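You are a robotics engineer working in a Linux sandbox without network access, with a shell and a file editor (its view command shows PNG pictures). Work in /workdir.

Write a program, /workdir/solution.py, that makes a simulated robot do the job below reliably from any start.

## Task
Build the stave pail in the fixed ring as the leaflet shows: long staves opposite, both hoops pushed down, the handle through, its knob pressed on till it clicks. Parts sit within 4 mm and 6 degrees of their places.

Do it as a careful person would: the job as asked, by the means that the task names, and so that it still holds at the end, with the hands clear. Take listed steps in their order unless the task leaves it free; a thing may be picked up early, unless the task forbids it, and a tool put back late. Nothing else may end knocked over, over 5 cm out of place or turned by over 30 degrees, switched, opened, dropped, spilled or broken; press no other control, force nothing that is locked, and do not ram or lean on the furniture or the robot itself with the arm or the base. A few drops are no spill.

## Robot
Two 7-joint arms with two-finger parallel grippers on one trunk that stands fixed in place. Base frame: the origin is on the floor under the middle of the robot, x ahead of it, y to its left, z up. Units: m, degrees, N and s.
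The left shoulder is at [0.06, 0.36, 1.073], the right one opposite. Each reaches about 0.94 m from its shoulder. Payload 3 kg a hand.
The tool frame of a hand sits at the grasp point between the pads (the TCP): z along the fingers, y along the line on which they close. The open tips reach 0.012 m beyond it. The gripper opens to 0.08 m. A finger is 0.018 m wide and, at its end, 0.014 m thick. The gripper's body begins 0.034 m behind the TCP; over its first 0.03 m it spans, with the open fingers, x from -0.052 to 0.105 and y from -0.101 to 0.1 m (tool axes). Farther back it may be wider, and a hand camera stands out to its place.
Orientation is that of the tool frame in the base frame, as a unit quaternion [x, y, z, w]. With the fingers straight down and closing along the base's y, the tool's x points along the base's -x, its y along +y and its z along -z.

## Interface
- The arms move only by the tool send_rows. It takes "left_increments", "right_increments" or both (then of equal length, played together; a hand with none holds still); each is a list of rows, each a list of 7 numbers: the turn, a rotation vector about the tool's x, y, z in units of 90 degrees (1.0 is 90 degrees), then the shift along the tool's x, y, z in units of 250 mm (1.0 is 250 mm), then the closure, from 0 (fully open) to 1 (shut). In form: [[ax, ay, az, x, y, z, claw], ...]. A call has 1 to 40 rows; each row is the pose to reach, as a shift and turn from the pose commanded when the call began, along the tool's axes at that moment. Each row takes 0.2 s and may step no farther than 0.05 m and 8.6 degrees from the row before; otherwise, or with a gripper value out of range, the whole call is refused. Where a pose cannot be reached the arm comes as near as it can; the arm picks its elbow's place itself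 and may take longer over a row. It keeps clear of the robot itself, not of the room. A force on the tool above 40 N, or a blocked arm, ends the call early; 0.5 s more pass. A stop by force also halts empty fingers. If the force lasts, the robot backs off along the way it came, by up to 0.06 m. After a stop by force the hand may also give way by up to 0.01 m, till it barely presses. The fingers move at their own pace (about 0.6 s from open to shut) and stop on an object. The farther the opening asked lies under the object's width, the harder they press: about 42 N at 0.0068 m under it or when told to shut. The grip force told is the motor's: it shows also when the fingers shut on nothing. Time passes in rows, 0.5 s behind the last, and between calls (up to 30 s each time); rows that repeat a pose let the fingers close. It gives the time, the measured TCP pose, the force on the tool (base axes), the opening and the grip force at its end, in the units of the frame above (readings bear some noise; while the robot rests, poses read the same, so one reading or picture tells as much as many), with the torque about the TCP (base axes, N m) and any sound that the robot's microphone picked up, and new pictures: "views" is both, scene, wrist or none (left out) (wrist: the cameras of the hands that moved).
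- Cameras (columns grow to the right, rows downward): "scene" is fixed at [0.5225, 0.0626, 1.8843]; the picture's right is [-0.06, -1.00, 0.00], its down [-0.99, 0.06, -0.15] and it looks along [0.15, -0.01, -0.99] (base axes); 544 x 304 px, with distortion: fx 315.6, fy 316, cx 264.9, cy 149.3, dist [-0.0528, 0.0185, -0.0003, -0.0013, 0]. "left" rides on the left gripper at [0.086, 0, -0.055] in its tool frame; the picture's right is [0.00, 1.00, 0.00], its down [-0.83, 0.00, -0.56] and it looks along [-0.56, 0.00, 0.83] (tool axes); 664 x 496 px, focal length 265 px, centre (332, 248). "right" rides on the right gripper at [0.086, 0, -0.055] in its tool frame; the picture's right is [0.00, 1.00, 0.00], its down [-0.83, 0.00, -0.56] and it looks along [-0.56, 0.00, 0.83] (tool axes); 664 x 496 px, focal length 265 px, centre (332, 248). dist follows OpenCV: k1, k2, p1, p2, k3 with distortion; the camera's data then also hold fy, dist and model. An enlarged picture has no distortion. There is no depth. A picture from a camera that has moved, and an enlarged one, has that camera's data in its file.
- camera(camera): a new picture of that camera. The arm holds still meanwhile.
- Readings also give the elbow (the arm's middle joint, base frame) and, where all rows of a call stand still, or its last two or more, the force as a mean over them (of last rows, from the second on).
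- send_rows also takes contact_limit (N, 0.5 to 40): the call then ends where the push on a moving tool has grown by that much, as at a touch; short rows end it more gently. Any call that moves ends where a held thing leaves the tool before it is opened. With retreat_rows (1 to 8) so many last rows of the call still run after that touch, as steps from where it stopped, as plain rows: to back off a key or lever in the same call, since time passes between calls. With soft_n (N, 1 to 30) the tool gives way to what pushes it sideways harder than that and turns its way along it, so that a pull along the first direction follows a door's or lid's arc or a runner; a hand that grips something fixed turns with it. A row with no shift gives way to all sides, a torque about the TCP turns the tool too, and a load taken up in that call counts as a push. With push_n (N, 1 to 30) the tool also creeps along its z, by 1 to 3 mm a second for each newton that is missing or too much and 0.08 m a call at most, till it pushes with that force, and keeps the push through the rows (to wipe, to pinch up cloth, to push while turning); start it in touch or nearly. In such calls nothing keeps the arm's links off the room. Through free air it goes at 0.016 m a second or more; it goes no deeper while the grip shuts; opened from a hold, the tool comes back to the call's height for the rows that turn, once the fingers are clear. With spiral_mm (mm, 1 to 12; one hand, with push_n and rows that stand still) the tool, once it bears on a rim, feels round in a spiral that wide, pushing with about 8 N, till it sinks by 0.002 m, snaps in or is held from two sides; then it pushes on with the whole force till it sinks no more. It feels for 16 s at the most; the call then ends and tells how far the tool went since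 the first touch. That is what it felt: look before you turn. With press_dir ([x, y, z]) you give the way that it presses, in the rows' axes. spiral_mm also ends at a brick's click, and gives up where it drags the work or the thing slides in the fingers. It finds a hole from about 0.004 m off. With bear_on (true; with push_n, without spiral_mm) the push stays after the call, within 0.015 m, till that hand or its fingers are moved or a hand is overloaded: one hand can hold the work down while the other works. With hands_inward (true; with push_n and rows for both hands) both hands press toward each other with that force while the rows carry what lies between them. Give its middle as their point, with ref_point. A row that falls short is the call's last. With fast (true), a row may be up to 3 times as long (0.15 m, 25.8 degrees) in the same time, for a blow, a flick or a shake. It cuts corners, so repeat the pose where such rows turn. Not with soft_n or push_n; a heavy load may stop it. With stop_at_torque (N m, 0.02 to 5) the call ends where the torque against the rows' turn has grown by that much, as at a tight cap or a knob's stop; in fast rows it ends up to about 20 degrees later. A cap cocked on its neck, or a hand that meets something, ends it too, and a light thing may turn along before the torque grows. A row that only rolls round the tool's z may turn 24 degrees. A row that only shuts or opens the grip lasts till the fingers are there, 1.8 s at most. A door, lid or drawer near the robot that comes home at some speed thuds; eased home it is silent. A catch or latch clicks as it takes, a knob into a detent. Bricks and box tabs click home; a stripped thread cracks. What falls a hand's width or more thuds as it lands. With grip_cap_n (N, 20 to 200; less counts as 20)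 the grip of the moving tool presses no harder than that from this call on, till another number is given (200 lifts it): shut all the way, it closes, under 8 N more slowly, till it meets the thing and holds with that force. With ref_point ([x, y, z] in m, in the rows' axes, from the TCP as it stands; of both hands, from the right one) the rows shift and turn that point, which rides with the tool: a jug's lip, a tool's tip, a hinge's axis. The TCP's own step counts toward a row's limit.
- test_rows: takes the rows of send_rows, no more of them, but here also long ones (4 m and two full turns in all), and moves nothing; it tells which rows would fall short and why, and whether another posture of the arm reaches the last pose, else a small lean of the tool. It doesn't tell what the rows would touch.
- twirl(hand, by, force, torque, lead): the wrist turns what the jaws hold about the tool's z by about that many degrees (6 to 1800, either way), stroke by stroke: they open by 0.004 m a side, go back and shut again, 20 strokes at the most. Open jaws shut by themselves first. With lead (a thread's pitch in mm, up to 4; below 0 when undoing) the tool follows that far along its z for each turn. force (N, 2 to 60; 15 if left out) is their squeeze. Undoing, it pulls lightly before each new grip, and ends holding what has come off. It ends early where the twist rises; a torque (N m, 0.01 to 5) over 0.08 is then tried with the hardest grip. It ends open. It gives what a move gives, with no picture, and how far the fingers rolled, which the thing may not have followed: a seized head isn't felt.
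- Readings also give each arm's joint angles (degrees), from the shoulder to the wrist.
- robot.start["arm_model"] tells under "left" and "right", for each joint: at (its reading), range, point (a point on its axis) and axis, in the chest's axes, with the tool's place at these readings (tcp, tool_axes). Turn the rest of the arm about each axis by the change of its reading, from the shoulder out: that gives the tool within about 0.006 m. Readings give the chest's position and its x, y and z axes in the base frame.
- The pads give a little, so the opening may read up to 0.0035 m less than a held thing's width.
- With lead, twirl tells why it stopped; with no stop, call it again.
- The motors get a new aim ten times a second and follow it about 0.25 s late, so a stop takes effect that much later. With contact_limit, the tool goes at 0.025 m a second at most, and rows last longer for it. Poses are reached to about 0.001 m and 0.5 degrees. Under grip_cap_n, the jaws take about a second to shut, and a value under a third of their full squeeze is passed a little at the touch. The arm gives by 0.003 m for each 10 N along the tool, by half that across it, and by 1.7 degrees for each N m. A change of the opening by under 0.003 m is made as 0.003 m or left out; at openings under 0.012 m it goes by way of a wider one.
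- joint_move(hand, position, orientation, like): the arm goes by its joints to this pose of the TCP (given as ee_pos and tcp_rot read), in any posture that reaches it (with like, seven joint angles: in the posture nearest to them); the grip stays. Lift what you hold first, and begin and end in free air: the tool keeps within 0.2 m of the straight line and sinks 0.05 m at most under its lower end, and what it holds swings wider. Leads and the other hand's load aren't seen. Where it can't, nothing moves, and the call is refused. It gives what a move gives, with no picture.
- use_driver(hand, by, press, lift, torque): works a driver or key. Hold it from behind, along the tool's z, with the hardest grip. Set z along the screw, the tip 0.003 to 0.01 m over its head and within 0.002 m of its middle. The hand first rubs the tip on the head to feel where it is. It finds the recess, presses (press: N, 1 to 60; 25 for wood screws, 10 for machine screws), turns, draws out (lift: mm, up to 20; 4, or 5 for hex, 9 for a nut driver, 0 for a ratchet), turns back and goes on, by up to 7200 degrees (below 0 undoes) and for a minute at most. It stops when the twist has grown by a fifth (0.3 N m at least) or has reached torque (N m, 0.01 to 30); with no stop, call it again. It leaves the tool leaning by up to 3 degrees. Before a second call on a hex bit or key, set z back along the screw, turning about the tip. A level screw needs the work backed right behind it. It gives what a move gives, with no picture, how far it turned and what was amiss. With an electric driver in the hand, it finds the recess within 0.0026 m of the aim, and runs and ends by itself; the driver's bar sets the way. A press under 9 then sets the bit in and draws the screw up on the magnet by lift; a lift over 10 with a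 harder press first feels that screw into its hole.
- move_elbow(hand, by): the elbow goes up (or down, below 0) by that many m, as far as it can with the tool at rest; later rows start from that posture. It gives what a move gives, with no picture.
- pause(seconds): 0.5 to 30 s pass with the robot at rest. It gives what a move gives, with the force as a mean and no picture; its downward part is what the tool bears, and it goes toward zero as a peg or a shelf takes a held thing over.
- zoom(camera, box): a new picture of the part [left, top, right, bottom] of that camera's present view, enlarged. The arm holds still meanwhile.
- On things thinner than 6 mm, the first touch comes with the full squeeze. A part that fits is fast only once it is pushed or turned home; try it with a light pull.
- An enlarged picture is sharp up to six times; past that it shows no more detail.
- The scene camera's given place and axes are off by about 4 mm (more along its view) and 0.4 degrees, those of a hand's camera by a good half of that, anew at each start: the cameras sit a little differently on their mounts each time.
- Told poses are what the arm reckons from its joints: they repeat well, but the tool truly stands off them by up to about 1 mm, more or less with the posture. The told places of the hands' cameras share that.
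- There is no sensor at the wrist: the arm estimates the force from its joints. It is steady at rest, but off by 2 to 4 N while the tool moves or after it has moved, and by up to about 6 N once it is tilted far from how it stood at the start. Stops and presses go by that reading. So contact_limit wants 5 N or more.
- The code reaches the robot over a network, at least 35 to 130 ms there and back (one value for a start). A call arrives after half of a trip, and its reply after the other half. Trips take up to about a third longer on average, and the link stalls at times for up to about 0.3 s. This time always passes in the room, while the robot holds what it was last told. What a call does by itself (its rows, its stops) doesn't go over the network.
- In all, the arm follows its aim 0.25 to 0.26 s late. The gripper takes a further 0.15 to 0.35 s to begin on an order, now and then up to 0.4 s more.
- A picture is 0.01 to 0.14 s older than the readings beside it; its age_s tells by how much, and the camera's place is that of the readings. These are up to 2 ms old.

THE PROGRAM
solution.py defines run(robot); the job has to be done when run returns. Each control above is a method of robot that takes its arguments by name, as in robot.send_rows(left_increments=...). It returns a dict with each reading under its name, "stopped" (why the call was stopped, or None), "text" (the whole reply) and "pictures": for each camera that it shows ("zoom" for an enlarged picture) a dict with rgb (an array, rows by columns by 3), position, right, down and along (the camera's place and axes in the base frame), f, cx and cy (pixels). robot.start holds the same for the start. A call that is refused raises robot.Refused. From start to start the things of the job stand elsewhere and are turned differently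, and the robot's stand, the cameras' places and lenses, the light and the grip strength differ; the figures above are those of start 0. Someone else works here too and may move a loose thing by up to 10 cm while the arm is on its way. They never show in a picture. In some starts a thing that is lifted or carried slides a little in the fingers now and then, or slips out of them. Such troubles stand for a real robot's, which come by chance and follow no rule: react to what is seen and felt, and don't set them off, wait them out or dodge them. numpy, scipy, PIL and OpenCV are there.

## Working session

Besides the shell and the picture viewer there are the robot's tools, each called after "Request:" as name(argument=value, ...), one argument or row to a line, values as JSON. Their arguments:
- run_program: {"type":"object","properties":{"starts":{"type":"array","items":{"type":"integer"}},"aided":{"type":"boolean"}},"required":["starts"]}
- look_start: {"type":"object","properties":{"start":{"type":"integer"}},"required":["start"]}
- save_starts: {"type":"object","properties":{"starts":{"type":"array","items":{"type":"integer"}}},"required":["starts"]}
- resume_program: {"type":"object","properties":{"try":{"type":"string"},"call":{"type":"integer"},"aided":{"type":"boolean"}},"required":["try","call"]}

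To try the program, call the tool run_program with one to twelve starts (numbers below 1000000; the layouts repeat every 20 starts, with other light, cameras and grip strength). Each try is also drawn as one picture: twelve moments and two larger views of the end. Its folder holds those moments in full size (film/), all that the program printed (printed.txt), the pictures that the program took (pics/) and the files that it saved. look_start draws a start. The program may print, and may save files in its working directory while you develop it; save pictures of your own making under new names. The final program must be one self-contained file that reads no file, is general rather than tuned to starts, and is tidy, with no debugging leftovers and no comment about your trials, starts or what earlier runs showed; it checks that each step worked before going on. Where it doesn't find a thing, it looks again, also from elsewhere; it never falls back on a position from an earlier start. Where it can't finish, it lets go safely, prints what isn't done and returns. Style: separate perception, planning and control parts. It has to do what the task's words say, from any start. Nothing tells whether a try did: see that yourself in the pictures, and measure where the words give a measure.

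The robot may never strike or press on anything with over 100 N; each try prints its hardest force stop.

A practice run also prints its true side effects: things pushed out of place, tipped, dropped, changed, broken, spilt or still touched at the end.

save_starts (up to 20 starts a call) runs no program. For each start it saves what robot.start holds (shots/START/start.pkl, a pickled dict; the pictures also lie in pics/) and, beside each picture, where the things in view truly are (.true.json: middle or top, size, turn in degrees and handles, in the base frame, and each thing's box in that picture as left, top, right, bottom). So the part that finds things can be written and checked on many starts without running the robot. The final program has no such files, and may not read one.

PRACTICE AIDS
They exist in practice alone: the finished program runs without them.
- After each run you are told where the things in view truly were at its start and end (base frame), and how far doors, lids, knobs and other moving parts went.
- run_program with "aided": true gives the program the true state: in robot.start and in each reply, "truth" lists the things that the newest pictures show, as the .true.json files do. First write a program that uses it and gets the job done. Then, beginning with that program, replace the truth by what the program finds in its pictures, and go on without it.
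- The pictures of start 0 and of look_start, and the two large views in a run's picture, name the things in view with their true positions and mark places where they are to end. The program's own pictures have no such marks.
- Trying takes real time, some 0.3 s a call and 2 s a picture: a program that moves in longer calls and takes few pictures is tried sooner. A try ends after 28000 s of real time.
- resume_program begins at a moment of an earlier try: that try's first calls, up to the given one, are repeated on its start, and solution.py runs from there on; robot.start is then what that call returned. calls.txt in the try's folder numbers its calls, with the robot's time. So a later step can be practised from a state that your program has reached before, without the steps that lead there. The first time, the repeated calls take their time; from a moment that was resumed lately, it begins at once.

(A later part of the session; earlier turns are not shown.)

```bash
cd /workdir; cat dev/src/73_hoopwork.py dev/src/74_handlework.py dev/src/42_loose.py
```

```text
# ======================================================================================
# The job: the hoops
# ======================================================================================

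class HoopWork:
    """Lays a hoop over the staves and pushes it down to its ledge."""

    WIDTHS = (0.001, 0.005)

    def __init__(self, shop, shape):
        self.shop, self.shape = shop, shape
        self.hoop = None

    def run(self):
        shop = self.shop
        shop.park(shop.right)
        self.lay_on(shop.left)
        self.hoop = Body(self.shape, hoop_seat(self.shape, shop.pail))
        shop.fitted.append(self.hoop)
        self.measure(shop.left)
        for _ in range(3):
            self.push(shop.left, range(100, 181, 5))
            self.push(shop.right, range(260, 179, -5))
            self.measure(shop.right)
            height = inward(shop.pail, self.hoop.pose[:3, 3])[2] - self.shape.ledge
            if height < 0.0022 and angle(self.hoop.pose[:3, 2], Z) < 2:
                return
            print(f"The hoop is still {1000 * height:.0f} mm above its ledge")
        raise Trouble("the hoop does not go down")

    def lay_on(self, arm):
        shop = self.shop
        goals = hoop_goals(self.shape, centre_of_tops(shop.seated, shop.pail))
        for _ in range(ATTEMPTS):
            shop.fetch(arm, self.shape, hoop_grips, goals, HOOP_OPENING, self.WIDTHS)
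            try:
                self.lower(arm, goals)
                return
            except Trouble as trouble:
                print(f"Laying a hoop on: {trouble}")
                shop.put_back(arm, HOOP_OPENING)
        raise Trouble("the hoop could not be laid on")

    def lower(self, arm, goals):
        """The inner finger cannot follow below the short staves' tops, so the hoop is let go there."""
        shop = self.shop
        above, low = shop.choose_goal(arm, goals, LET_GO_OPENING)
        shop.travel(arm, arm.holding(above))
        shop.check_load(arm)
        arm.settle(arm.holding(above))
        arm.move(arm.holding(shifted(low, 0.02 * Z)), 0.008)
        shop.check_load(arm)
        end = arm.holding(low)
        end[2, 3] += shop.pail[2, 3] + SHORT_HEIGHT + 0.002 - finger_corners(end, LET_GO_OPENING)[:, 2].min()
        arm.settle(shifted(end, 0.018 * Z))
        if arm.feel(line(arm.tool, end, 0.003)):
            raise Trouble("it catches on the staves")
        arm.grip(LET_GO_OPENING)
        arm.load = None

    def measure(self, arm):
        shop, views = self.shop, []
        around = cloud_of(shop.seated + shop.base)
        for view in shop.views_of(arm, outward(shop.pail, 0.07 * Z), 0.27, ((1.2, 0), (1, 0.8), (1, -0.8)), around):
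            views.append(view)
            seen = refind_hoop(views, self.shape, shop.pail, shop.bodies(self.hoop))
            if seen:
                self.hoop.pose = seen.pose
                return
        raise Trouble("the hoop cannot be seen on the pail")

    def push(self, arm, bearings):
        """Presses on the hoop's rim with the shut fingertips."""
        shop = self.shop
        shop.park(shop.other(arm))
        touch = plan_hoop_push(arm.kinematics, self.shape, shop.pail, bearings, shop.obstacles(arm))
        rim = self.hoop.cloud[:, 2].max() - (shop.pail[2, 3] + self.shape.ledge + self.shape.height)
        start = shifted(touch, (max(rim, 0) + 0.006) * Z)
        hover = shop.hover_over(arm, start, 0.0)
        shop.travel(arm, hover, 0.0)
        arm.move(start, 0.01)
        arm.settle(start)
        arm.feel(line(arm.tool, shifted(touch, -0.003 * Z), 0.0015), 12)
        arm.move(start, 0.005)
        arm.move(hover, 0.01)


# ======================================================================================
# The job: the handle and its knob
# ======================================================================================

class HandleWork:
    """The left hand puts the handle through, and holds it while the right presses the knob on."""

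    WIDTHS = (0.017, 0.025)
    PLAY, PRESS_STEP, SAG = 0.0017, 0.0015, 0.001

    def __init__(self, shop):
        self.shop = shop
        self.uprights = self.crowns = self.entry = self.exit = self.axis = None

    def measure_holes(self):
        shop, views = self.shop, []
        self.uprights = sorted((stave for stave in shop.seated if stave.shape is LONG_STAVE),
                               key=lambda stave: -stave.middle[1])
        self.crowns = np.concatenate([stave.cloud[stave.shape.cloud[:, 2] > SHORT_HEIGHT]
                                      for stave in self.uprights])
        for arm, leans in ((shop.right, ((1.0, -0.8), (1.5, 1.2))), (shop.left, ((1.0, 0.8), (0.1, 0)))):
            shop.park(shop.other(arm))
            views += shop.views_of(arm, self.crowns.mean(axis=0), 0.22, leans, self.crowns)
        for stave in self.uprights:
            others = shop.bodies(stave)
            stave.pose = fit(views, stave, [0.001, 0.002, 0.0005, 1, 1, 1.5], others, FOOT).pose
            if support(views, stave, others) < LEAST_SUPPORT:
                raise Trouble("the long staves cannot be made out")
        self.entry, self.exit = (outward(stave.pose, [outer_radius(HOLE_HEIGHT), 0, HOLE_HEIGHT])
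                                 for stave in self.uprights)
        self.axis = unit(self.entry - self.exit)

    # ---------------------------------------------------------------- the handle

    def put_through(self):
        shop, arm = self.shop, self.shop.left
        for _ in range(ATTEMPTS):
            self.measure_holes()
            goals = rolled_goals(self.entry - (ROD_LENGTH - self.PLAY) * self.axis, self.axis, ROD_LENGTH + 0.012)
            shop.fetch(arm, HANDLE, lambda body: round_grips(body, shop.table_height), goals,
                       ROUND_OPENING, self.WIDTHS)
            try:
                self.thread(arm, goals)
                return
            except Trouble as trouble:
                print(f"Putting the handle through: {trouble}")
                self.draw_out(arm)
                shop.park(shop.right)
                shop.put_back(arm, ROUND_OPENING)
        raise Trouble("the handle could not be put through")

    def thread(self, arm, goals):
        """Goes in by stages, aiming anew before each hole and seeing that the pail has not been pushed."""
        shop = self.shop
        before, home = shop.choose_goal(arm, goals, ROUND_OPENING)
        shop.travel(arm, arm.holding(shifted(before, 0.02 * self.axis)))
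        with shop.keeping_out_of(outward(arm.holding(home), arm.cloud())):
            self.watch()
        across = np.linalg.norm(self.entry - self.exit)
        offset = self.sight(arm)
        for depth in (-0.008, 0.012, across / 2, across - 0.02, across - 0.004, ROD_LENGTH - self.PLAY):
            wanted = pose(self.entry - depth * self.axis, home[:3, :3])
            for _ in range(3):
                tool = shifted(arm.holding(wanted), offset)
                if arm.feel(line(arm.tool, tool, 0.004, 1)):
                    raise Trouble("the handle meets something")
                arm.settle(tool)
                offset = self.sight(arm)
                if apart(shifted(arm.held().pose, -offset), wanted)[0] < 0.0008:
                    break

    def watch(self):
        """The right hand's camera looks at the handle's way from the side."""
        return self.shop.view(self.shop.right, self.entry, 0.35 * Z - X, 0.25, 0, self.crowns, self.axis)

    def sight(self, arm):
        """Sees where the held handle is as against the long staves, with both hands' cameras.

        Returns by how much the arm's told place is off here.
        """
        shop = self.shop
        around = np.concatenate([self.crowns, arm.held().cloud])
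        views = [arm.look(around), shop.other(arm).look(around)]
        others = [*shop.bodies(), arm.held()]
        offsets = [register(view, self.uprights, others) for view in views]
        if any(np.linalg.norm(np.cross(offset, view.pose[:3, 2])) > 0.004 for offset, view in zip(offsets, views)):
            raise Trouble("the pail has been pushed")
        load = refind_held(views, shifted(arm.tool, -offsets[0]), arm.load, shop.bodies())
        if not load:
            raise Trouble("the handle cannot be made out")
        arm.load = load
        return offsets[0]

    def draw_out(self, arm):
        depth = dot(self.entry - arm.held().pose[:3, 3], self.axis) if arm.load else -1
        if depth > -0.015:
            arm.move(shifted(arm.tool, (depth + 0.02) * self.axis), 0.006)

    # ---------------------------------------------------------------- the knob

    def fit_knob(self):
        shop = self.shop
        try:
            self.bring_knob(shop.right)
            self.release(shop.right)
        finally:
            self.release(shop.left)

    def release(self, arm):
        self.shop.fitted.append(arm.held())
        arm.grip(ROUND_OPENING)
        arm.load = None
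        arm.move(backed(arm.tool, 0.04), 0.008)

    def bring_knob(self, arm):
        shop = self.shop
        handle = shop.left.held()
        goals = rolled_goals(outward(handle.pose, KNOB_DEPTH * Z), -handle.pose[:3, 2], KNOB_DEPTH + 0.03)
        for _ in range(ATTEMPTS):
            shop.fetch(arm, KNOB, lambda body: round_grips(body, shop.table_height), goals,
                       ROUND_OPENING, self.WIDTHS)
            try:
                self.put_knob_on(arm, goals)
                return
            except Trouble as trouble:
                print(f"Putting the knob on: {trouble}")
                shop.put_back(arm, ROUND_OPENING)
        raise Trouble("the knob could not be put on")

    def put_knob_on(self, arm, goals):
        shop = self.shop
        far, home = shop.choose_goal(arm, goals, ROUND_OPENING)
        shop.travel(arm, arm.holding(far))
        way = -home[:3, 2]
        side = np.cross(way, Z)
        for aside in self.SAG * Z + 0.002 * np.array([0 * Z, -Z, Z, side, -side]):
            tool = arm.holding(shifted(home, -(KNOB_DEPTH + 0.01) * way))
            for gap in (0.01, 0.004):
                arm.move(tool, 0.008)
                arm.settle(tool)
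                tool = arm.holding(shifted(self.aim_knob(arm, home), aside - (KNOB_DEPTH + gap) * way))
            arm.settle(tool)
            if self.press(arm, way, 0.004) or self.is_fast(arm, tool):
                return
            print("The knob has not clicked; trying again")
        arm.move(arm.holding(far), 0.008)
        raise Trouble("the knob does not click")

    def aim_knob(self, arm, home):
        """The knob's pose when it is home, in the places that its own arm tells."""
        shop = self.shop
        handle, upright = shop.left.held(), self.uprights[1]
        view = arm.look(np.concatenate([arm.held().cloud, padded(handle.pose[:3, 3], 0.03)]))
        arm.load = refind_held([view], arm.tool, arm.load, [*shop.bodies(), handle]) or arm.load
        offset = register(view, [upright], [*shop.bodies(), handle, arm.held()])
        handle = fit([view], handle, [0.0007, 0.0007, 0.002, 0, 0, 0], [*shop.bodies(), arm.held()])
        return pose(outward(handle.pose, KNOB_DEPTH * Z) + offset, home[:3, :3])

    def press(self, arm, way, gap):
        """Presses the knob on while the other hand holds the handle against it. Tells whether it clicked.

        The arms give under the load. How far they have given is the measure of the force, and
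        both are steered back against it so that the pail bears nothing.
        """
        shop, holder = self.shop, self.shop.other(arm)
        starts = {hand: hand.tool[:3, 3] for hand in shop.arms}
        sent = {hand: np.zeros(3) for hand in shop.arms}
        gone, given = dict(sent), 0.0
        while True:
            steps = {arm: self.PRESS_STEP * way - 0.7 * (gone[arm] - dot(gone[arm], way) * way),
                     holder: -0.7 * gone[holder] - (given > 0.001) * 0.6 * self.PRESS_STEP * way}
            reply = shift_together(shop.robot, steps)
            sent = {hand: sent[hand] + steps[hand] for hand in steps}
            gone = {hand: hand.tool[:3, 3] - starts[hand] for hand in steps}
            closed, given = dot(gone[arm] - gone[holder], way), dot(sent[arm] - gone[arm], way)
            clicked = "snap" in reply["text"] or "click" in reply["text"]
            if (clicked or reply["stopped"] or closed > gap + KNOB_DEPTH + 0.006
                    or given > (0.003 if closed < gap + 0.003 else 0.019)):
                break
        if not reply["stopped"]:
            shift_together(shop.robot, {arm: closed * way - sent[arm], holder: -sent[holder]})
        return clicked

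    @staticmethod
    def is_fast(arm, off):
        """Tries to draw the knob off with a light pull, and tells whether it holds."""
        home = arm.tool
        held = arm.feel(line(home, off, 0.002), 8)
        if held:
            arm.move(home, 0.002)
        return held

    def check(self):
        """Sees that the handle lies through both holes, with its knob all the way on."""
        shop = self.shop
        knob, handle = shop.fitted[-2:]
        shop.park(shop.left)
        self.watch()
        view = shop.right.look(np.concatenate([self.crowns, handle.cloud, knob.cloud]))
        register(view, self.uprights, shop.bodies())
        for body in (handle, knob):
            body.pose = fit([view], body, [0.001, 0.001, 0.004, 0.5, 0.5, 0], shop.bodies(body), reach=0.005).pose
            if support([view], body, shop.bodies(body)) < LEAST_SUPPORT:
                raise Trouble("the handle and its knob are not where they were let go")
        if abs(inward(handle.pose, knob.pose[:3, 3])[2] - KNOB_DEPTH) > 0.003:
            raise Trouble("the knob is not all the way on")


# ======================================================================================
# Planning: fingertip touches, and grips on the hoops, the handle and the knob
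# ======================================================================================

HOOP_OPENING, ROUND_OPENING = 0.024, 0.04
GUARD_GAP, GUARD_PUSHES = 0.009, (0.0035, 0.001, 0.007, 0.001)


@dataclass
class Option:
    """A pose to choose from, and what speaks against it."""
    cost: float
    pose: np.ndarray


def cheapest(options):
    return min(options, key=lambda option: option.cost, default=Option(math.inf, None))


def awkwardness(kinematics, tools, opening, obstacles):
    """How hard a row of poses is to reach and how near the hand comes to obstacles, as a length."""
    tools = np.array(tools)
    return (shortfall(kinematics.spare(tools), 0.015).sum() + 10 * strain(kinematics, tools).sum()
            + 0.02 * shortfall(kinematics.ease(tools), 0.5).sum()
            + 10 * np.linalg.norm(shortfall(kinematics.gaps(tools, opening, obstacles), 0.015) ** 2))


def finger_corners(tool, opening):
    return outward(tool, np.concatenate([grid(*box.T) for box in finger_boxes(opening)]))


def plan_guard(kinematics, stave, place, obstacles):
    """Two poses of the shut fingertips: just off a long stave's inner face, and on it once it is upright."""
    tips = finger_corners(np.eye(4), 0.0)
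    tips = tips[tips[:, 2] > 0]
    upright, present = outward(place, LONG_STAVE.cloud), stave.cloud
    obstacles = obstacles[np.linalg.norm(obstacles - outward(place, LONG_HEIGHT * Z), axis=1) < 0.35]
    options = []
    for height, bearing, dip, roll in itertools.product((0.14, 0.178), range(-70, 71, 10), range(30, 61, 5),
                                                        range(0, 360, 15)):
        axes = turn(Z, bearing) @ turn(Y, 90 + dip) @ turn(Z, roll)
        spot = np.array([inner_radius(height), 0, height])
        touch = place @ pose(spot - max(tips @ axes.T, key=lambda tip: tip @ STAVE_OUT), axes)
        tipped = max(spot[0] - inward(place, outward(stave.pose, spot))[0], 0)
        aloof = shifted(touch, -(GUARD_GAP + tipped) * place[:3, 0])
        tools = np.array([touch, aloof, backed(aloof, 0.03), backed(aloof, 0.06)])
        if (kinematics.ease(tools).min() > 0.3 and kinematics.spare(tools).min() > 0.006
                and hand_distance(touch, 0.0, upright).min() > -0.0005
                and hand_distance(aloof, 0.0, present).min() > GUARD_GAP / 2):
            far = upright[np.linalg.norm(upright - outward(place, spot), axis=1) > 0.04]
            gap = kinematics.gaps(tools, 0.0, np.concatenate([obstacles, far])).min()
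            if gap > 0.005:
                options.append(Option(1e-5 * abs(bearing) - min(gap, 0.025), np.array([aloof, touch])))
    return cheapest(options)


def plan_bottom_touch(kinematics, place, obstacles):
    """The pose at which the shut fingertips rest on the bottom, beside an empty place."""
    tips = finger_corners(np.eye(4), 0.0)
    options = []
    for inset, bearing, tilt, roll in itertools.product((0.008, 0.03, 0.07), range(-180, 180, 15),
                                                        range(0, 61, 10), range(0, 360, 90)):
        axes = turn(Z, bearing) @ turn(Y, tilt) @ DOWN @ turn(Z, roll)
        spot = np.array([BOTTOM_APOTHEM - inset, 0, BOTTOM_THICKNESS]) - FINGERTIP * axes[:, 2]
        spot[2] = BOTTOM_THICKNESS - (tips @ axes.T)[:, 2].min()
        tool = place @ pose(spot, axes)
        tools = np.array([tool, backed(tool, 0.04), backed(tool, 0.08)])
        if kinematics.ease(tools).min() > 0.3 and outward(tool, PALM_BOXES.reshape(-1, 3))[:, 2].min() > place[2, 3]:
            gap = kinematics.gaps(tools, 0.0, obstacles).min()
            if gap > 0.003:
                options.append(Option(5e-5 * tilt - min(gap, 0.015), tool))
    return cheapest(options)


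def hoop_grips(hoop):
    """Tool poses with the pads on the hoop's wall."""
    shape = hoop.shape
    for bearing, side, slant in itertools.product(range(0, 360, 10), (-1, 1), range(-24, 25, 6)):
        radial = turn(Z, bearing) @ X
        axes = frame(turn(radial, slant) @ -Z, side * radial)
        tips = shape.wall_radius * radial + 0.4 * shape.height * Z
        yield Option(3e-4 * abs(slant), hoop.pose @ pose(tips - FINGERTIP * axes[:, 2], axes))


def round_grips(body, table_height):
    """Tool poses with the pads on the knob or on the handle's head, and none ahead of its front."""
    front, best_slant = (ROD_LENGTH, 45) if body.shape is HANDLE else (0.001, 0)
    axis = body.pose[:3, 2]
    bearings = range(0, 360, 10) if axis[2] > 0.7 else (azimuth(axis) - 90, azimuth(axis) + 90)
    hand = hand_cloud(ROUND_OPENING)
    for bearing, slant in itertools.product(bearings, range(-50, 51, 5)):
        across = turn(Z, bearing) @ X
        tool = pose(outward(body.pose, (front + 0.008) * Z), frame(turn(across, slant) @ -Z, across))
        ahead = front + 0.002 - inward(body.pose, finger_corners(tool, ROUND_OPENING))[:, 2].min()
        tool = shifted(tool, max(ahead, 0) * axis)
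        sunk = table_height + 0.003 - outward(tool, hand)[:, 2].min()
        if tool[:3, 2] @ axis < 0.05 and sunk < 0.008:
            facing_away = body.shape is HANDLE and tool[2, 0] < 0
            yield Option(2e-4 * abs(abs(slant) - best_slant) + 0.01 * facing_away,
                         shifted(tool, max(sunk, 0) * Z))


def plan_transfer(kinematics, body, grips, goals, opening, obstacles, covered):
    """The grip, in the body's frame, that suits it both where it rests and at one of its goals."""
    def at_source(grip):
        tips = finger_corners(grip.pose, opening)
        tips = tips[tips[:, 2] < tips[:, 2].min() + 0.012] * [1, 1, 0] + body.middle * Z
        return (grip.cost + 0.02 * covered(tips)
                + awkwardness(kinematics, [grip.pose, shifted(grip.pose, 0.06 * Z)], opening, obstacles))

    grips = [grip for grip in grips if kinematics.spare(grip.pose) > 0.003]
    options = []
    for cost, grip in sorted(((at_source(grip), grip) for grip in grips), key=lambda item: item[0])[:12]:
        own = inverse(body.pose) @ grip.pose
        options.append(Option(cost + plan_goal(kinematics, grip.pose, own, goals, opening, obstacles).cost, own))
    if not options:
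        raise Trouble("it lies out of reach")
    return cheapest(options).pose


def plan_goal(kinematics, tool, grip, goals, opening, obstacles):
    """The easiest goal for a body that the tool holds. A goal is a row of poses, by which the body arrives."""
    twist = kinematics.wrist_angles(tool)[0]

    def cost(tools):
        camera_below = max(-tools[-1][2, 0], 0)
        return (1e-5 * abs(kinematics.wrist_angles(tools[0])[0] - twist) + 0.005 * camera_below
                + awkwardness(kinematics, tools, opening, obstacles))

    return cheapest(Option(cost(goal @ grip), goal) for goal in goals if kinematics.spare(goal @ grip).min() > 0)


def centre_of_tops(staves, pail):
    """The pail's frame, shifted to the middle of the circle on which the short staves end."""
    top = [outer_radius(SHORT_HEIGHT), 0, SHORT_HEIGHT]
    tops = inward(pail, [outward(stave.pose, top) for stave in staves])[:, :2]
    a, b, _ = np.linalg.lstsq(np.column_stack([2 * tops, np.ones(len(tops))]), dot(tops, tops), rcond=None)[0]
    return pail @ pose((a, b, 0))


def hoop_goals(shape, centre):
    """A hoop's poses above the long staves, and round the tops of the short ones."""
    heights = (LONG_HEIGHT + 0.025, SHORT_HEIGHT - 0.4 * shape.height + 0.005)
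    return np.array([[centre @ pose(height * Z, turn(Z, yaw)) for height in heights]
                     for yaw in range(0, 360, 10)])


def rolled_goals(origin, axis, run_up):
    """Poses with their z along an axis, first drawn back along it and then at the origin, in every roll."""
    level = frame(axis, np.cross(axis, Z))
    return np.array([[pose(origin + back * axis, level @ turn(Z, roll)) for back in (run_up, 0)]
                     for roll in range(-180, 180, 10)])


def plan_hoop_push(kinematics, shape, pail, bearings, obstacles):
    """The pose at which the shut fingertips touch the rim of a hoop that is all the way down.

    The first of the bearings round the pail is the one most wanted.
    """
    top = shape.ledge + shape.height
    wall = outer_radius(top, LEDGES.index(shape.ledge) + 1) + 0.0015
    overhang = shape.wall_radius + 0.0011 - wall
    above = obstacles[inward(pail, obstacles)[:, 2] > top + 0.02]
    options = []
    for bearing, side, tilt in itertools.product(bearings, (-1, 1), range(10, 46, 5)):
        axes = frame(turn(Y, tilt) @ -Z, side * Y)
        edge = np.array([wall, 0, top + overhang * math.tan(math.radians(tilt))])
        tips = edge + 0.009 * (turn(Y, tilt) @ X)
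        tool = pail @ pose(axes=turn(Z, bearing)) @ pose(tips - FINGERTIP * axes[:, 2], axes)
        if kinematics.spare(tool) > 0.005 and hand_distance(tool, 0.0, above).min() > 0.0035:
            options.append(Option(1e-4 * (abs(bearing - bearings[0]) + tilt)
                                  + awkwardness(kinematics, [tool, backed(tool, 0.04)], 0.0, above), tool))
    if not options:
        raise Trouble("the hoop cannot be reached with a fingertip")
    return cheapest(options).pose
```

```bash
cd /workdir; cat dev/src/71_stock.py
```

```text
# ======================================================================================
# The job: the rack, and staves that have fallen
# ======================================================================================

def lower_stave(shop, arm, plan_way, watchers=()):
    """Brings the held stave down a way of poses, and feels its tongue into the groove.

    The way is planned anew after every look, as the stave may have slid in the fingers.
    If that fails, the hand goes back up as it came.
    """
    def legs(out=0.0):
        shop.check_load(arm, watchers)
        way = plan_way()
        low = max(k for k, stave in enumerate(way) if stave[2, 3] > way[-1][2, 3] + 0.028)
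        tools = [arm.holding(shifted(stave, out * way[-1][:3, 0])) for stave in way]
        return tools[:low + 1], tools[low:]

    shop.travel(arm, arm.holding(plan_way()[0]))
    upper, _ = legs()
    arm.follow(chained(arm.tool, upper, 0.015))
    try:
        for out in (0, 0.0015, -0.0015, 0.003, -0.003):
            _, last = legs(out)
            arm.settle(last[0])
            arm.feel(chained(arm.tool, last[1:], 0.004))
            if arm.tool[2, 3] < last[-1][2, 3] + 0.0025:
                return
            print(f"The stave stands {1000 * (arm.tool[2, 3] - last[-1][2, 3]):.0f} mm high; trying again")
            arm.move(last[0], 0.008)
        raise Trouble("its tongue does not find the groove")
    except Trouble:
        arm.follow(chained(arm.tool, upper[::-1], 0.015))
        raise


def ease_open(arm):
    """Opens the fingers in steps, so that a stave that barely stands gets no kick."""
    for opening in (arm.width - 0.003, arm.width + 0.0005, arm.width + 0.009):
        arm.grip(opening)


class Stock:
    """Keeps track of the staves, takes them out of the rack and brings fallen ones back into it.

    A long stave may also be put in a short one's slot, or a little along the row from its own.
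    """

    def __init__(self, shop, places):
        self.shop, self.places = shop, places
        self.slots = shop.slots + [
            Body(LONG_STAVE, shifted(slot.pose, 0.025 * (slot.shape is LONG_STAVE) * self.toward_ring(slot)))
            for slot in shop.slots]
        self.random, self.tried = np.random.default_rng(0), []

    def toward_ring(self, stave):
        """The way along the stave's row that leads to the ring."""
        return stave.pose[:3, 1] * np.sign(inward(stave.pose, self.shop.pail[:3, 3])[1])

    def foremost(self, shape):
        """The racked staves of that shape which have a free run along their row toward the ring."""
        def blocks(other, stave):
            way = other.middle - stave.middle
            return abs(way @ stave.pose[:3, 0]) < 0.035 and way @ self.toward_ring(stave) > 0

        racked = self.shop.racked
        return [stave for stave in racked
                if stave.shape is shape and not any(blocks(other, stave) for other in all_but(racked, stave))]

    def free_slots(self, shape, *left_out):
        staves = all_but(self.shop.racked + self.shop.strays, *left_out)
        return [slot.pose for slot in self.slots
                if slot.shape is shape and all(gap_between(slot, stave) > 0.006 for stave in staves)]

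    def racking(self, shape, slots=None, *left_out):
        slots = self.free_slots(shape, *left_out) if slots is None else slots
        return Racking(shape, slots, self.shop.bodies(*left_out), self.shop.table_height)

    # ---------------------------------------------------------------- out of the rack and into it

    def pick(self, arm, stave, grip):
        shop, opening = self.shop, opening_for(grip)
        way = Z if on_edges(grip) else -(stave.pose @ grip)[:3, 2]
        shop.park(shop.other(arm))
        shop.travel(arm, shop.hover_over(arm, stave.pose @ grip, opening, way), opening)
        if abs(self.look_at(arm, stave)) > 3:
            raise Trouble("a stave no longer stands as it stood")
        shop.close_in(arm, stave.pose @ grip, way)
        with self.left_out(stave):
            shop.take(arm, stave, widths_for(grip))

    def look_at(self, arm, stave):
        """Sees how a stave stands in the rack. Returns by how many degrees its lean has changed."""
        seen = refind_racked([arm.look(stave.cloud)], stave.shape, stave.pose, self.shop.bodies(stave), 0.012)
        if not seen:
            raise Trouble("a stave is not where it stood")
        lean = stance(seen, stave.pose)[0]
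        stave.pose = in_row(seen, stave.pose)
        return lean

    @contextlib.contextmanager
    def left_out(self, stave):
        """Strikes a stave off the table's lists while it is taken; if that fails, it is taken to be still there."""
        shop = self.shop
        lists = shop.racked, shop.strays
        shop.racked, shop.strays = (all_but(staves, stave) for staves in lists)
        try:
            yield
        except Trouble:
            shop.racked, shop.strays = lists
            raise

    def put_in_rack(self, arm, slots=None, watchers=()):
        """Stands the held stave in the best of the slots; in any free one, if none are given."""
        shape = arm.load.shape
        racking = self.racking(shape, slots)

        def plan_way():
            way = racking.way_down(arm.kinematics, inverse(arm.load.pose)).pose
            if way is None:
                raise Trouble("as it is held, no slot can be reached")
            racking.slots = shifted(way[-1], -0.002 * Z - 0.0005 * way[-1][:3, 0])[None]
            return way

        lower_stave(self.shop, arm, plan_way, watchers)
        ease_open(arm)
        arm.grip(opening_for(inverse(arm.load.pose)))
        arm.load = None
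        self.shop.racked.append(Body(shape, racking.slots[0]))
        self.shop.get_clear(arm)

    def set_down(self, arm):
        """Empties a hand after a mishap."""
        if arm.load:
            with contextlib.suppress(Trouble):
                self.put_in_rack(arm)
        self.shop.put_back(arm, EDGE_OPENING if arm.opening > FACE_OPENING or arm.width > FACE_OPENING
                           else FACE_OPENING)

    # ---------------------------------------------------------------- after a mishap

    def overviews(self):
        """Wide views of the rack and the ring, a little different each time, and enlarged views of the ring."""
        def views_over(target, leans):
            return shop.views_of(shop.right, target + 0.03 * Z, 0.33,
                                 leans + self.random.uniform(-0.12, 0.12, np.shape(leans)))

        shop, close = self.shop, []
        for arm in shop.arms:
            shop.park(arm)
        (x, y, _), (far_x, far_y, _) = self.region()
        with shop.keeping_out_of(grid(np.arange(x, far_x, 0.01), np.arange(y, far_y, 0.01),
                                      [shop.table_height + 0.21])):
            wide = list(views_over(shop.rack.middle, ((0.3, -0.5), (0.1, 0), (0.6, 0), (0.3, 0.5))))
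            for view in views_over(shop.pail[:3, 3], ((0.3, -0.5), (0.1, 0), (0.4, 0.5))):
                wide.append(view)
                close.append(shop.right.look(cloud_of(shop.base + self.places)))
        if not close:
            raise Trouble("there is no way to look at the ring")
        return wide, close

    def region(self):
        """The lowest and the highest corner of the space in which the middle of a fallen stave may lie."""
        cloud = cloud_of([self.shop.rack, *self.shop.base])
        return np.array([cloud.min(axis=0) + (-0.08, -0.2, 0.003), cloud.max(axis=0) + (0.07, 0.15, 0.09)])

    def review(self):
        """Finds out afresh which staves stand in the ring, which in the rack, and where the others lie."""
        shop = self.shop
        for arm in shop.arms:
            self.set_down(arm)
        wide, close = self.overviews()
        self.count_standing(wide, close)
        shop.loose = [seen for body in shop.loose
                      if (seen := refind_resting(wide, [body], body.middle, 0.01, shop.bodies(body)))]
        phantoms = []
        for _ in range(3):
            known = list(shop.strays)
            for shape in (LONG_STAVE, SHORT_STAVE):
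                while self.missing(shape) and (stray := self.find_stray(shape, wide, close, phantoms)):
                    shop.strays.append(stray)
            false = [stray for stray in all_but(shop.strays, *known) if not self.make_sure_of(stray)]
            if not false:
                break
            shop.strays, phantoms = all_but(shop.strays, *false), phantoms + false
        shop.base[1].pose = refind_bottom(close, shop.pail, shop.seated + shop.strays)

    def count_standing(self, wide, close):
        """Lists the staves in the ring and in the rack. In the ring, only its top tells a stave from a gap."""
        def others(home):
            return [shop.rack, *shop.base] + [stave for stave in shop.racked + shop.seated + shop.strays
                                              if np.linalg.norm(stave.middle - home.middle) > 0.04]

        shop, seen = self.shop, []
        for home in self.places:
            stave = refind_seated(close, home, home.pose, others(home))
            if stave and (share := support(close, stave, others(home), SHORT_HEIGHT - 0.002)) > 0.45:
                seen.append((share, True, Body(home.shape, in_groove(stave, home.pose))))
        moved = [stave for stave in shop.racked
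                 if all(np.linalg.norm(stave.middle - slot.middle) > 0.02 for slot in shop.slots)]
        for home in shop.slots + moved:
            stave = refind_racked(wide, home.shape, home.pose, others(home), 0.04)
            if stave and (share := support(wide, stave, others(home))) > FAIR_SUPPORT:
                seen.append((share, False, Body(home.shape, in_row(stave, home.pose))))
        shop.racked, shop.seated, shop.strays = [], [], []
        for _, in_ring, stave in sorted(seen, key=lambda item: -item[0]):
            if (stave.pose is not None and self.missing(stave.shape)
                    and not any(overlap(stave, other) for other in shop.racked + shop.seated)):
                (shop.seated if in_ring else shop.racked).append(stave)

    def find_stray(self, shape, wide, close, phantoms):
        """One more fallen stave of that shape, away from the phantoms; or None."""
        shop = self.shop
        staves, fixtures = shop.racked + shop.seated + shop.strays + shop.loose, [shop.rack, *shop.base]
        anywhere = stray_candidates(wide, shape, shop.tint, staves + phantoms, self.region(), 10)
        in_ring = candidates_in_ring(close, shape, shop.pail, staves + fixtures, 4)
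        seen = [(share, stave) for views, candidates in ((wide, anywhere), (close, in_ring))
                for share, stave in sightings(views, candidates, staves, fixtures, shop.table_height)
                if not any(overlap(stave, phantom) for phantom in phantoms)]
        return max(seen, key=lambda item: item[0], default=(0, None))[1]

    def make_sure_of(self, stave):
        """Looks at a fallen stave from nearby, to see just how it lies. Tells whether it is there at all."""
        shop = self.shop
        looker = min(shop.arms, key=lambda arm: np.linalg.norm(stave.middle - arm.kinematics.shoulder))
        shop.park(shop.other(looker))
        views = list(shop.views_of(looker, stave.middle, 0.22, ((0.2, -0.5), (0.2, 0.5), (0.7, 0)),
                                   padded(stave.cloud, 0.015)))
        if not views:
            return True
        share, seen = refit_stray(views, stave, shop.bodies(stave))
        stave.pose = seen.pose
        return share > 0.48

    def missing(self, shape):
        shop = self.shop
        return (sum(place.shape is shape for place in self.places)
                - sum(stave.shape is shape for stave in shop.racked + shop.seated + shop.strays))

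    def plan_pickup(self, stave):
        shop = self.shop
        plan = self.racking(stave.shape, None, stave).best_pickup(
            [arm.kinematics for arm in shop.arms], stave, self.meeting_spot(), self.tried)
        return plan and (next(arm for arm in shop.arms if arm.kinematics is plan[0]), plan[1])

    def meeting_spot(self):
        """The place on the table over which the hands meet: between the rack and the ring."""
        shop = self.shop
        return np.r_[((shop.rack.middle + shop.pail[:3, 3]) / 2 - 0.09 * X + 0.05 * Y)[:2], shop.table_height]

    def go_to(self, stave):
        """Takes a hand to a fallen stave. Returns that hand and its way to pick the stave up, or None."""
        shop = self.shop
        for _ in range(ATTEMPTS):
            plan = self.plan_pickup(stave)
            if not plan:
                break
            arm, pick = plan
            self.tried.append(pick.tool)
            with contextlib.suppress(NoWay):
                shop.park(shop.other(arm))
                shop.travel(arm, shop.hover_over(arm, pick.tool, pick.opening, pick.way), pick.opening)
                return plan
        return None

    def retrieve(self, stave):
        """Brings a fallen stave into the rack, if there is a way to; tells whether there was."""
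        shop, plan = self.shop, self.go_to(stave)
        if not plan:
            return False
        print("A stave has fallen; picking it up")
        arm, pick = plan
        if support([arm.look(padded(stave.cloud, 0.005))], stave, shop.bodies(stave)) < 0.2:
            raise Trouble("the fallen stave no longer lies as it lay")
        shop.close_in(arm, pick.tool, pick.way)
        with self.left_out(stave):
            shop.take(arm, Body(stave.shape, pick.tool @ inverse(pick.grip)), widths_for(pick.grip))
        shop.get_clear(arm)
        shop.check_load(arm, self.watch(arm))
        if self.racking(stave.shape).way_down(arm.kinematics, inverse(arm.load.pose)).pose is None:
            arm = self.exchange(arm)
        shop.park(shop.other(arm))
        self.put_in_rack(arm)
        self.review()
        return True

    def watch(self, arm):
        """Has the other hand look at the load, if it can. Returns the hands that do."""
        shop, watcher, middle = self.shop, self.shop.other(arm), arm.held().middle
        limb = np.linspace([backed(arm.tool, 0.15)[:3, 3], backed(arm.tool, 0.25)[:3, 3]],
                           [backed(arm.tool, 0.25)[:3, 3], arm.kinematics.shoulder], 30).reshape(-1, 1, 3)
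        home = unit((watcher.kinematics.shoulder - middle) * [1, 1, 0])
        with (shop.keeping_out_of((limb + grid(span(0.1, 0.02), span(0.1, 0.02), [0.5])).reshape(-1, 3)),
              contextlib.suppress(NoWay)):
            shop.view(watcher, middle, home + 0.6 * Z, 0.28, 0)
            return [watcher]
        return []

    def exchange(self, giver):
        """Passes the load to the other hand, and returns that hand."""
        shop, shape, taker = self.shop, giver.load.shape, self.shop.other(giver)
        plan = self.racking(shape).exchange(giver.kinematics, taker.kinematics, inverse(giver.load.pose),
                                            self.meeting_spot())
        if not plan:
            raise Trouble("as it is held, the other hand cannot take it")
        grip, meeting = plan
        opening = opening_for(grip)
        shop.park(taker)
        shop.travel(giver, giver.holding(meeting))
        shop.travel(taker, shop.hover_over(taker, meeting @ grip, opening), opening)
        shop.check_load(giver, [taker])
        goal = giver.held().pose @ grip
        shop.close_in(taker, goal, -goal[:3, 2])
        taker.grip(0.0)
        if not widths_for(grip)[0] < taker.width < widths_for(grip)[1]:
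            taker.grip(opening)
            shop.park(taker)
            raise Trouble("the other hand did not get hold of it")
        taker.load, taker.source = Body(shape, inverse(grip)), None
        given, giver.load = inverse(giver.load.pose), None
        giver.grip(opening_for(given))
        giver.move(backed(giver.tool, 0.08))
        return taker
```

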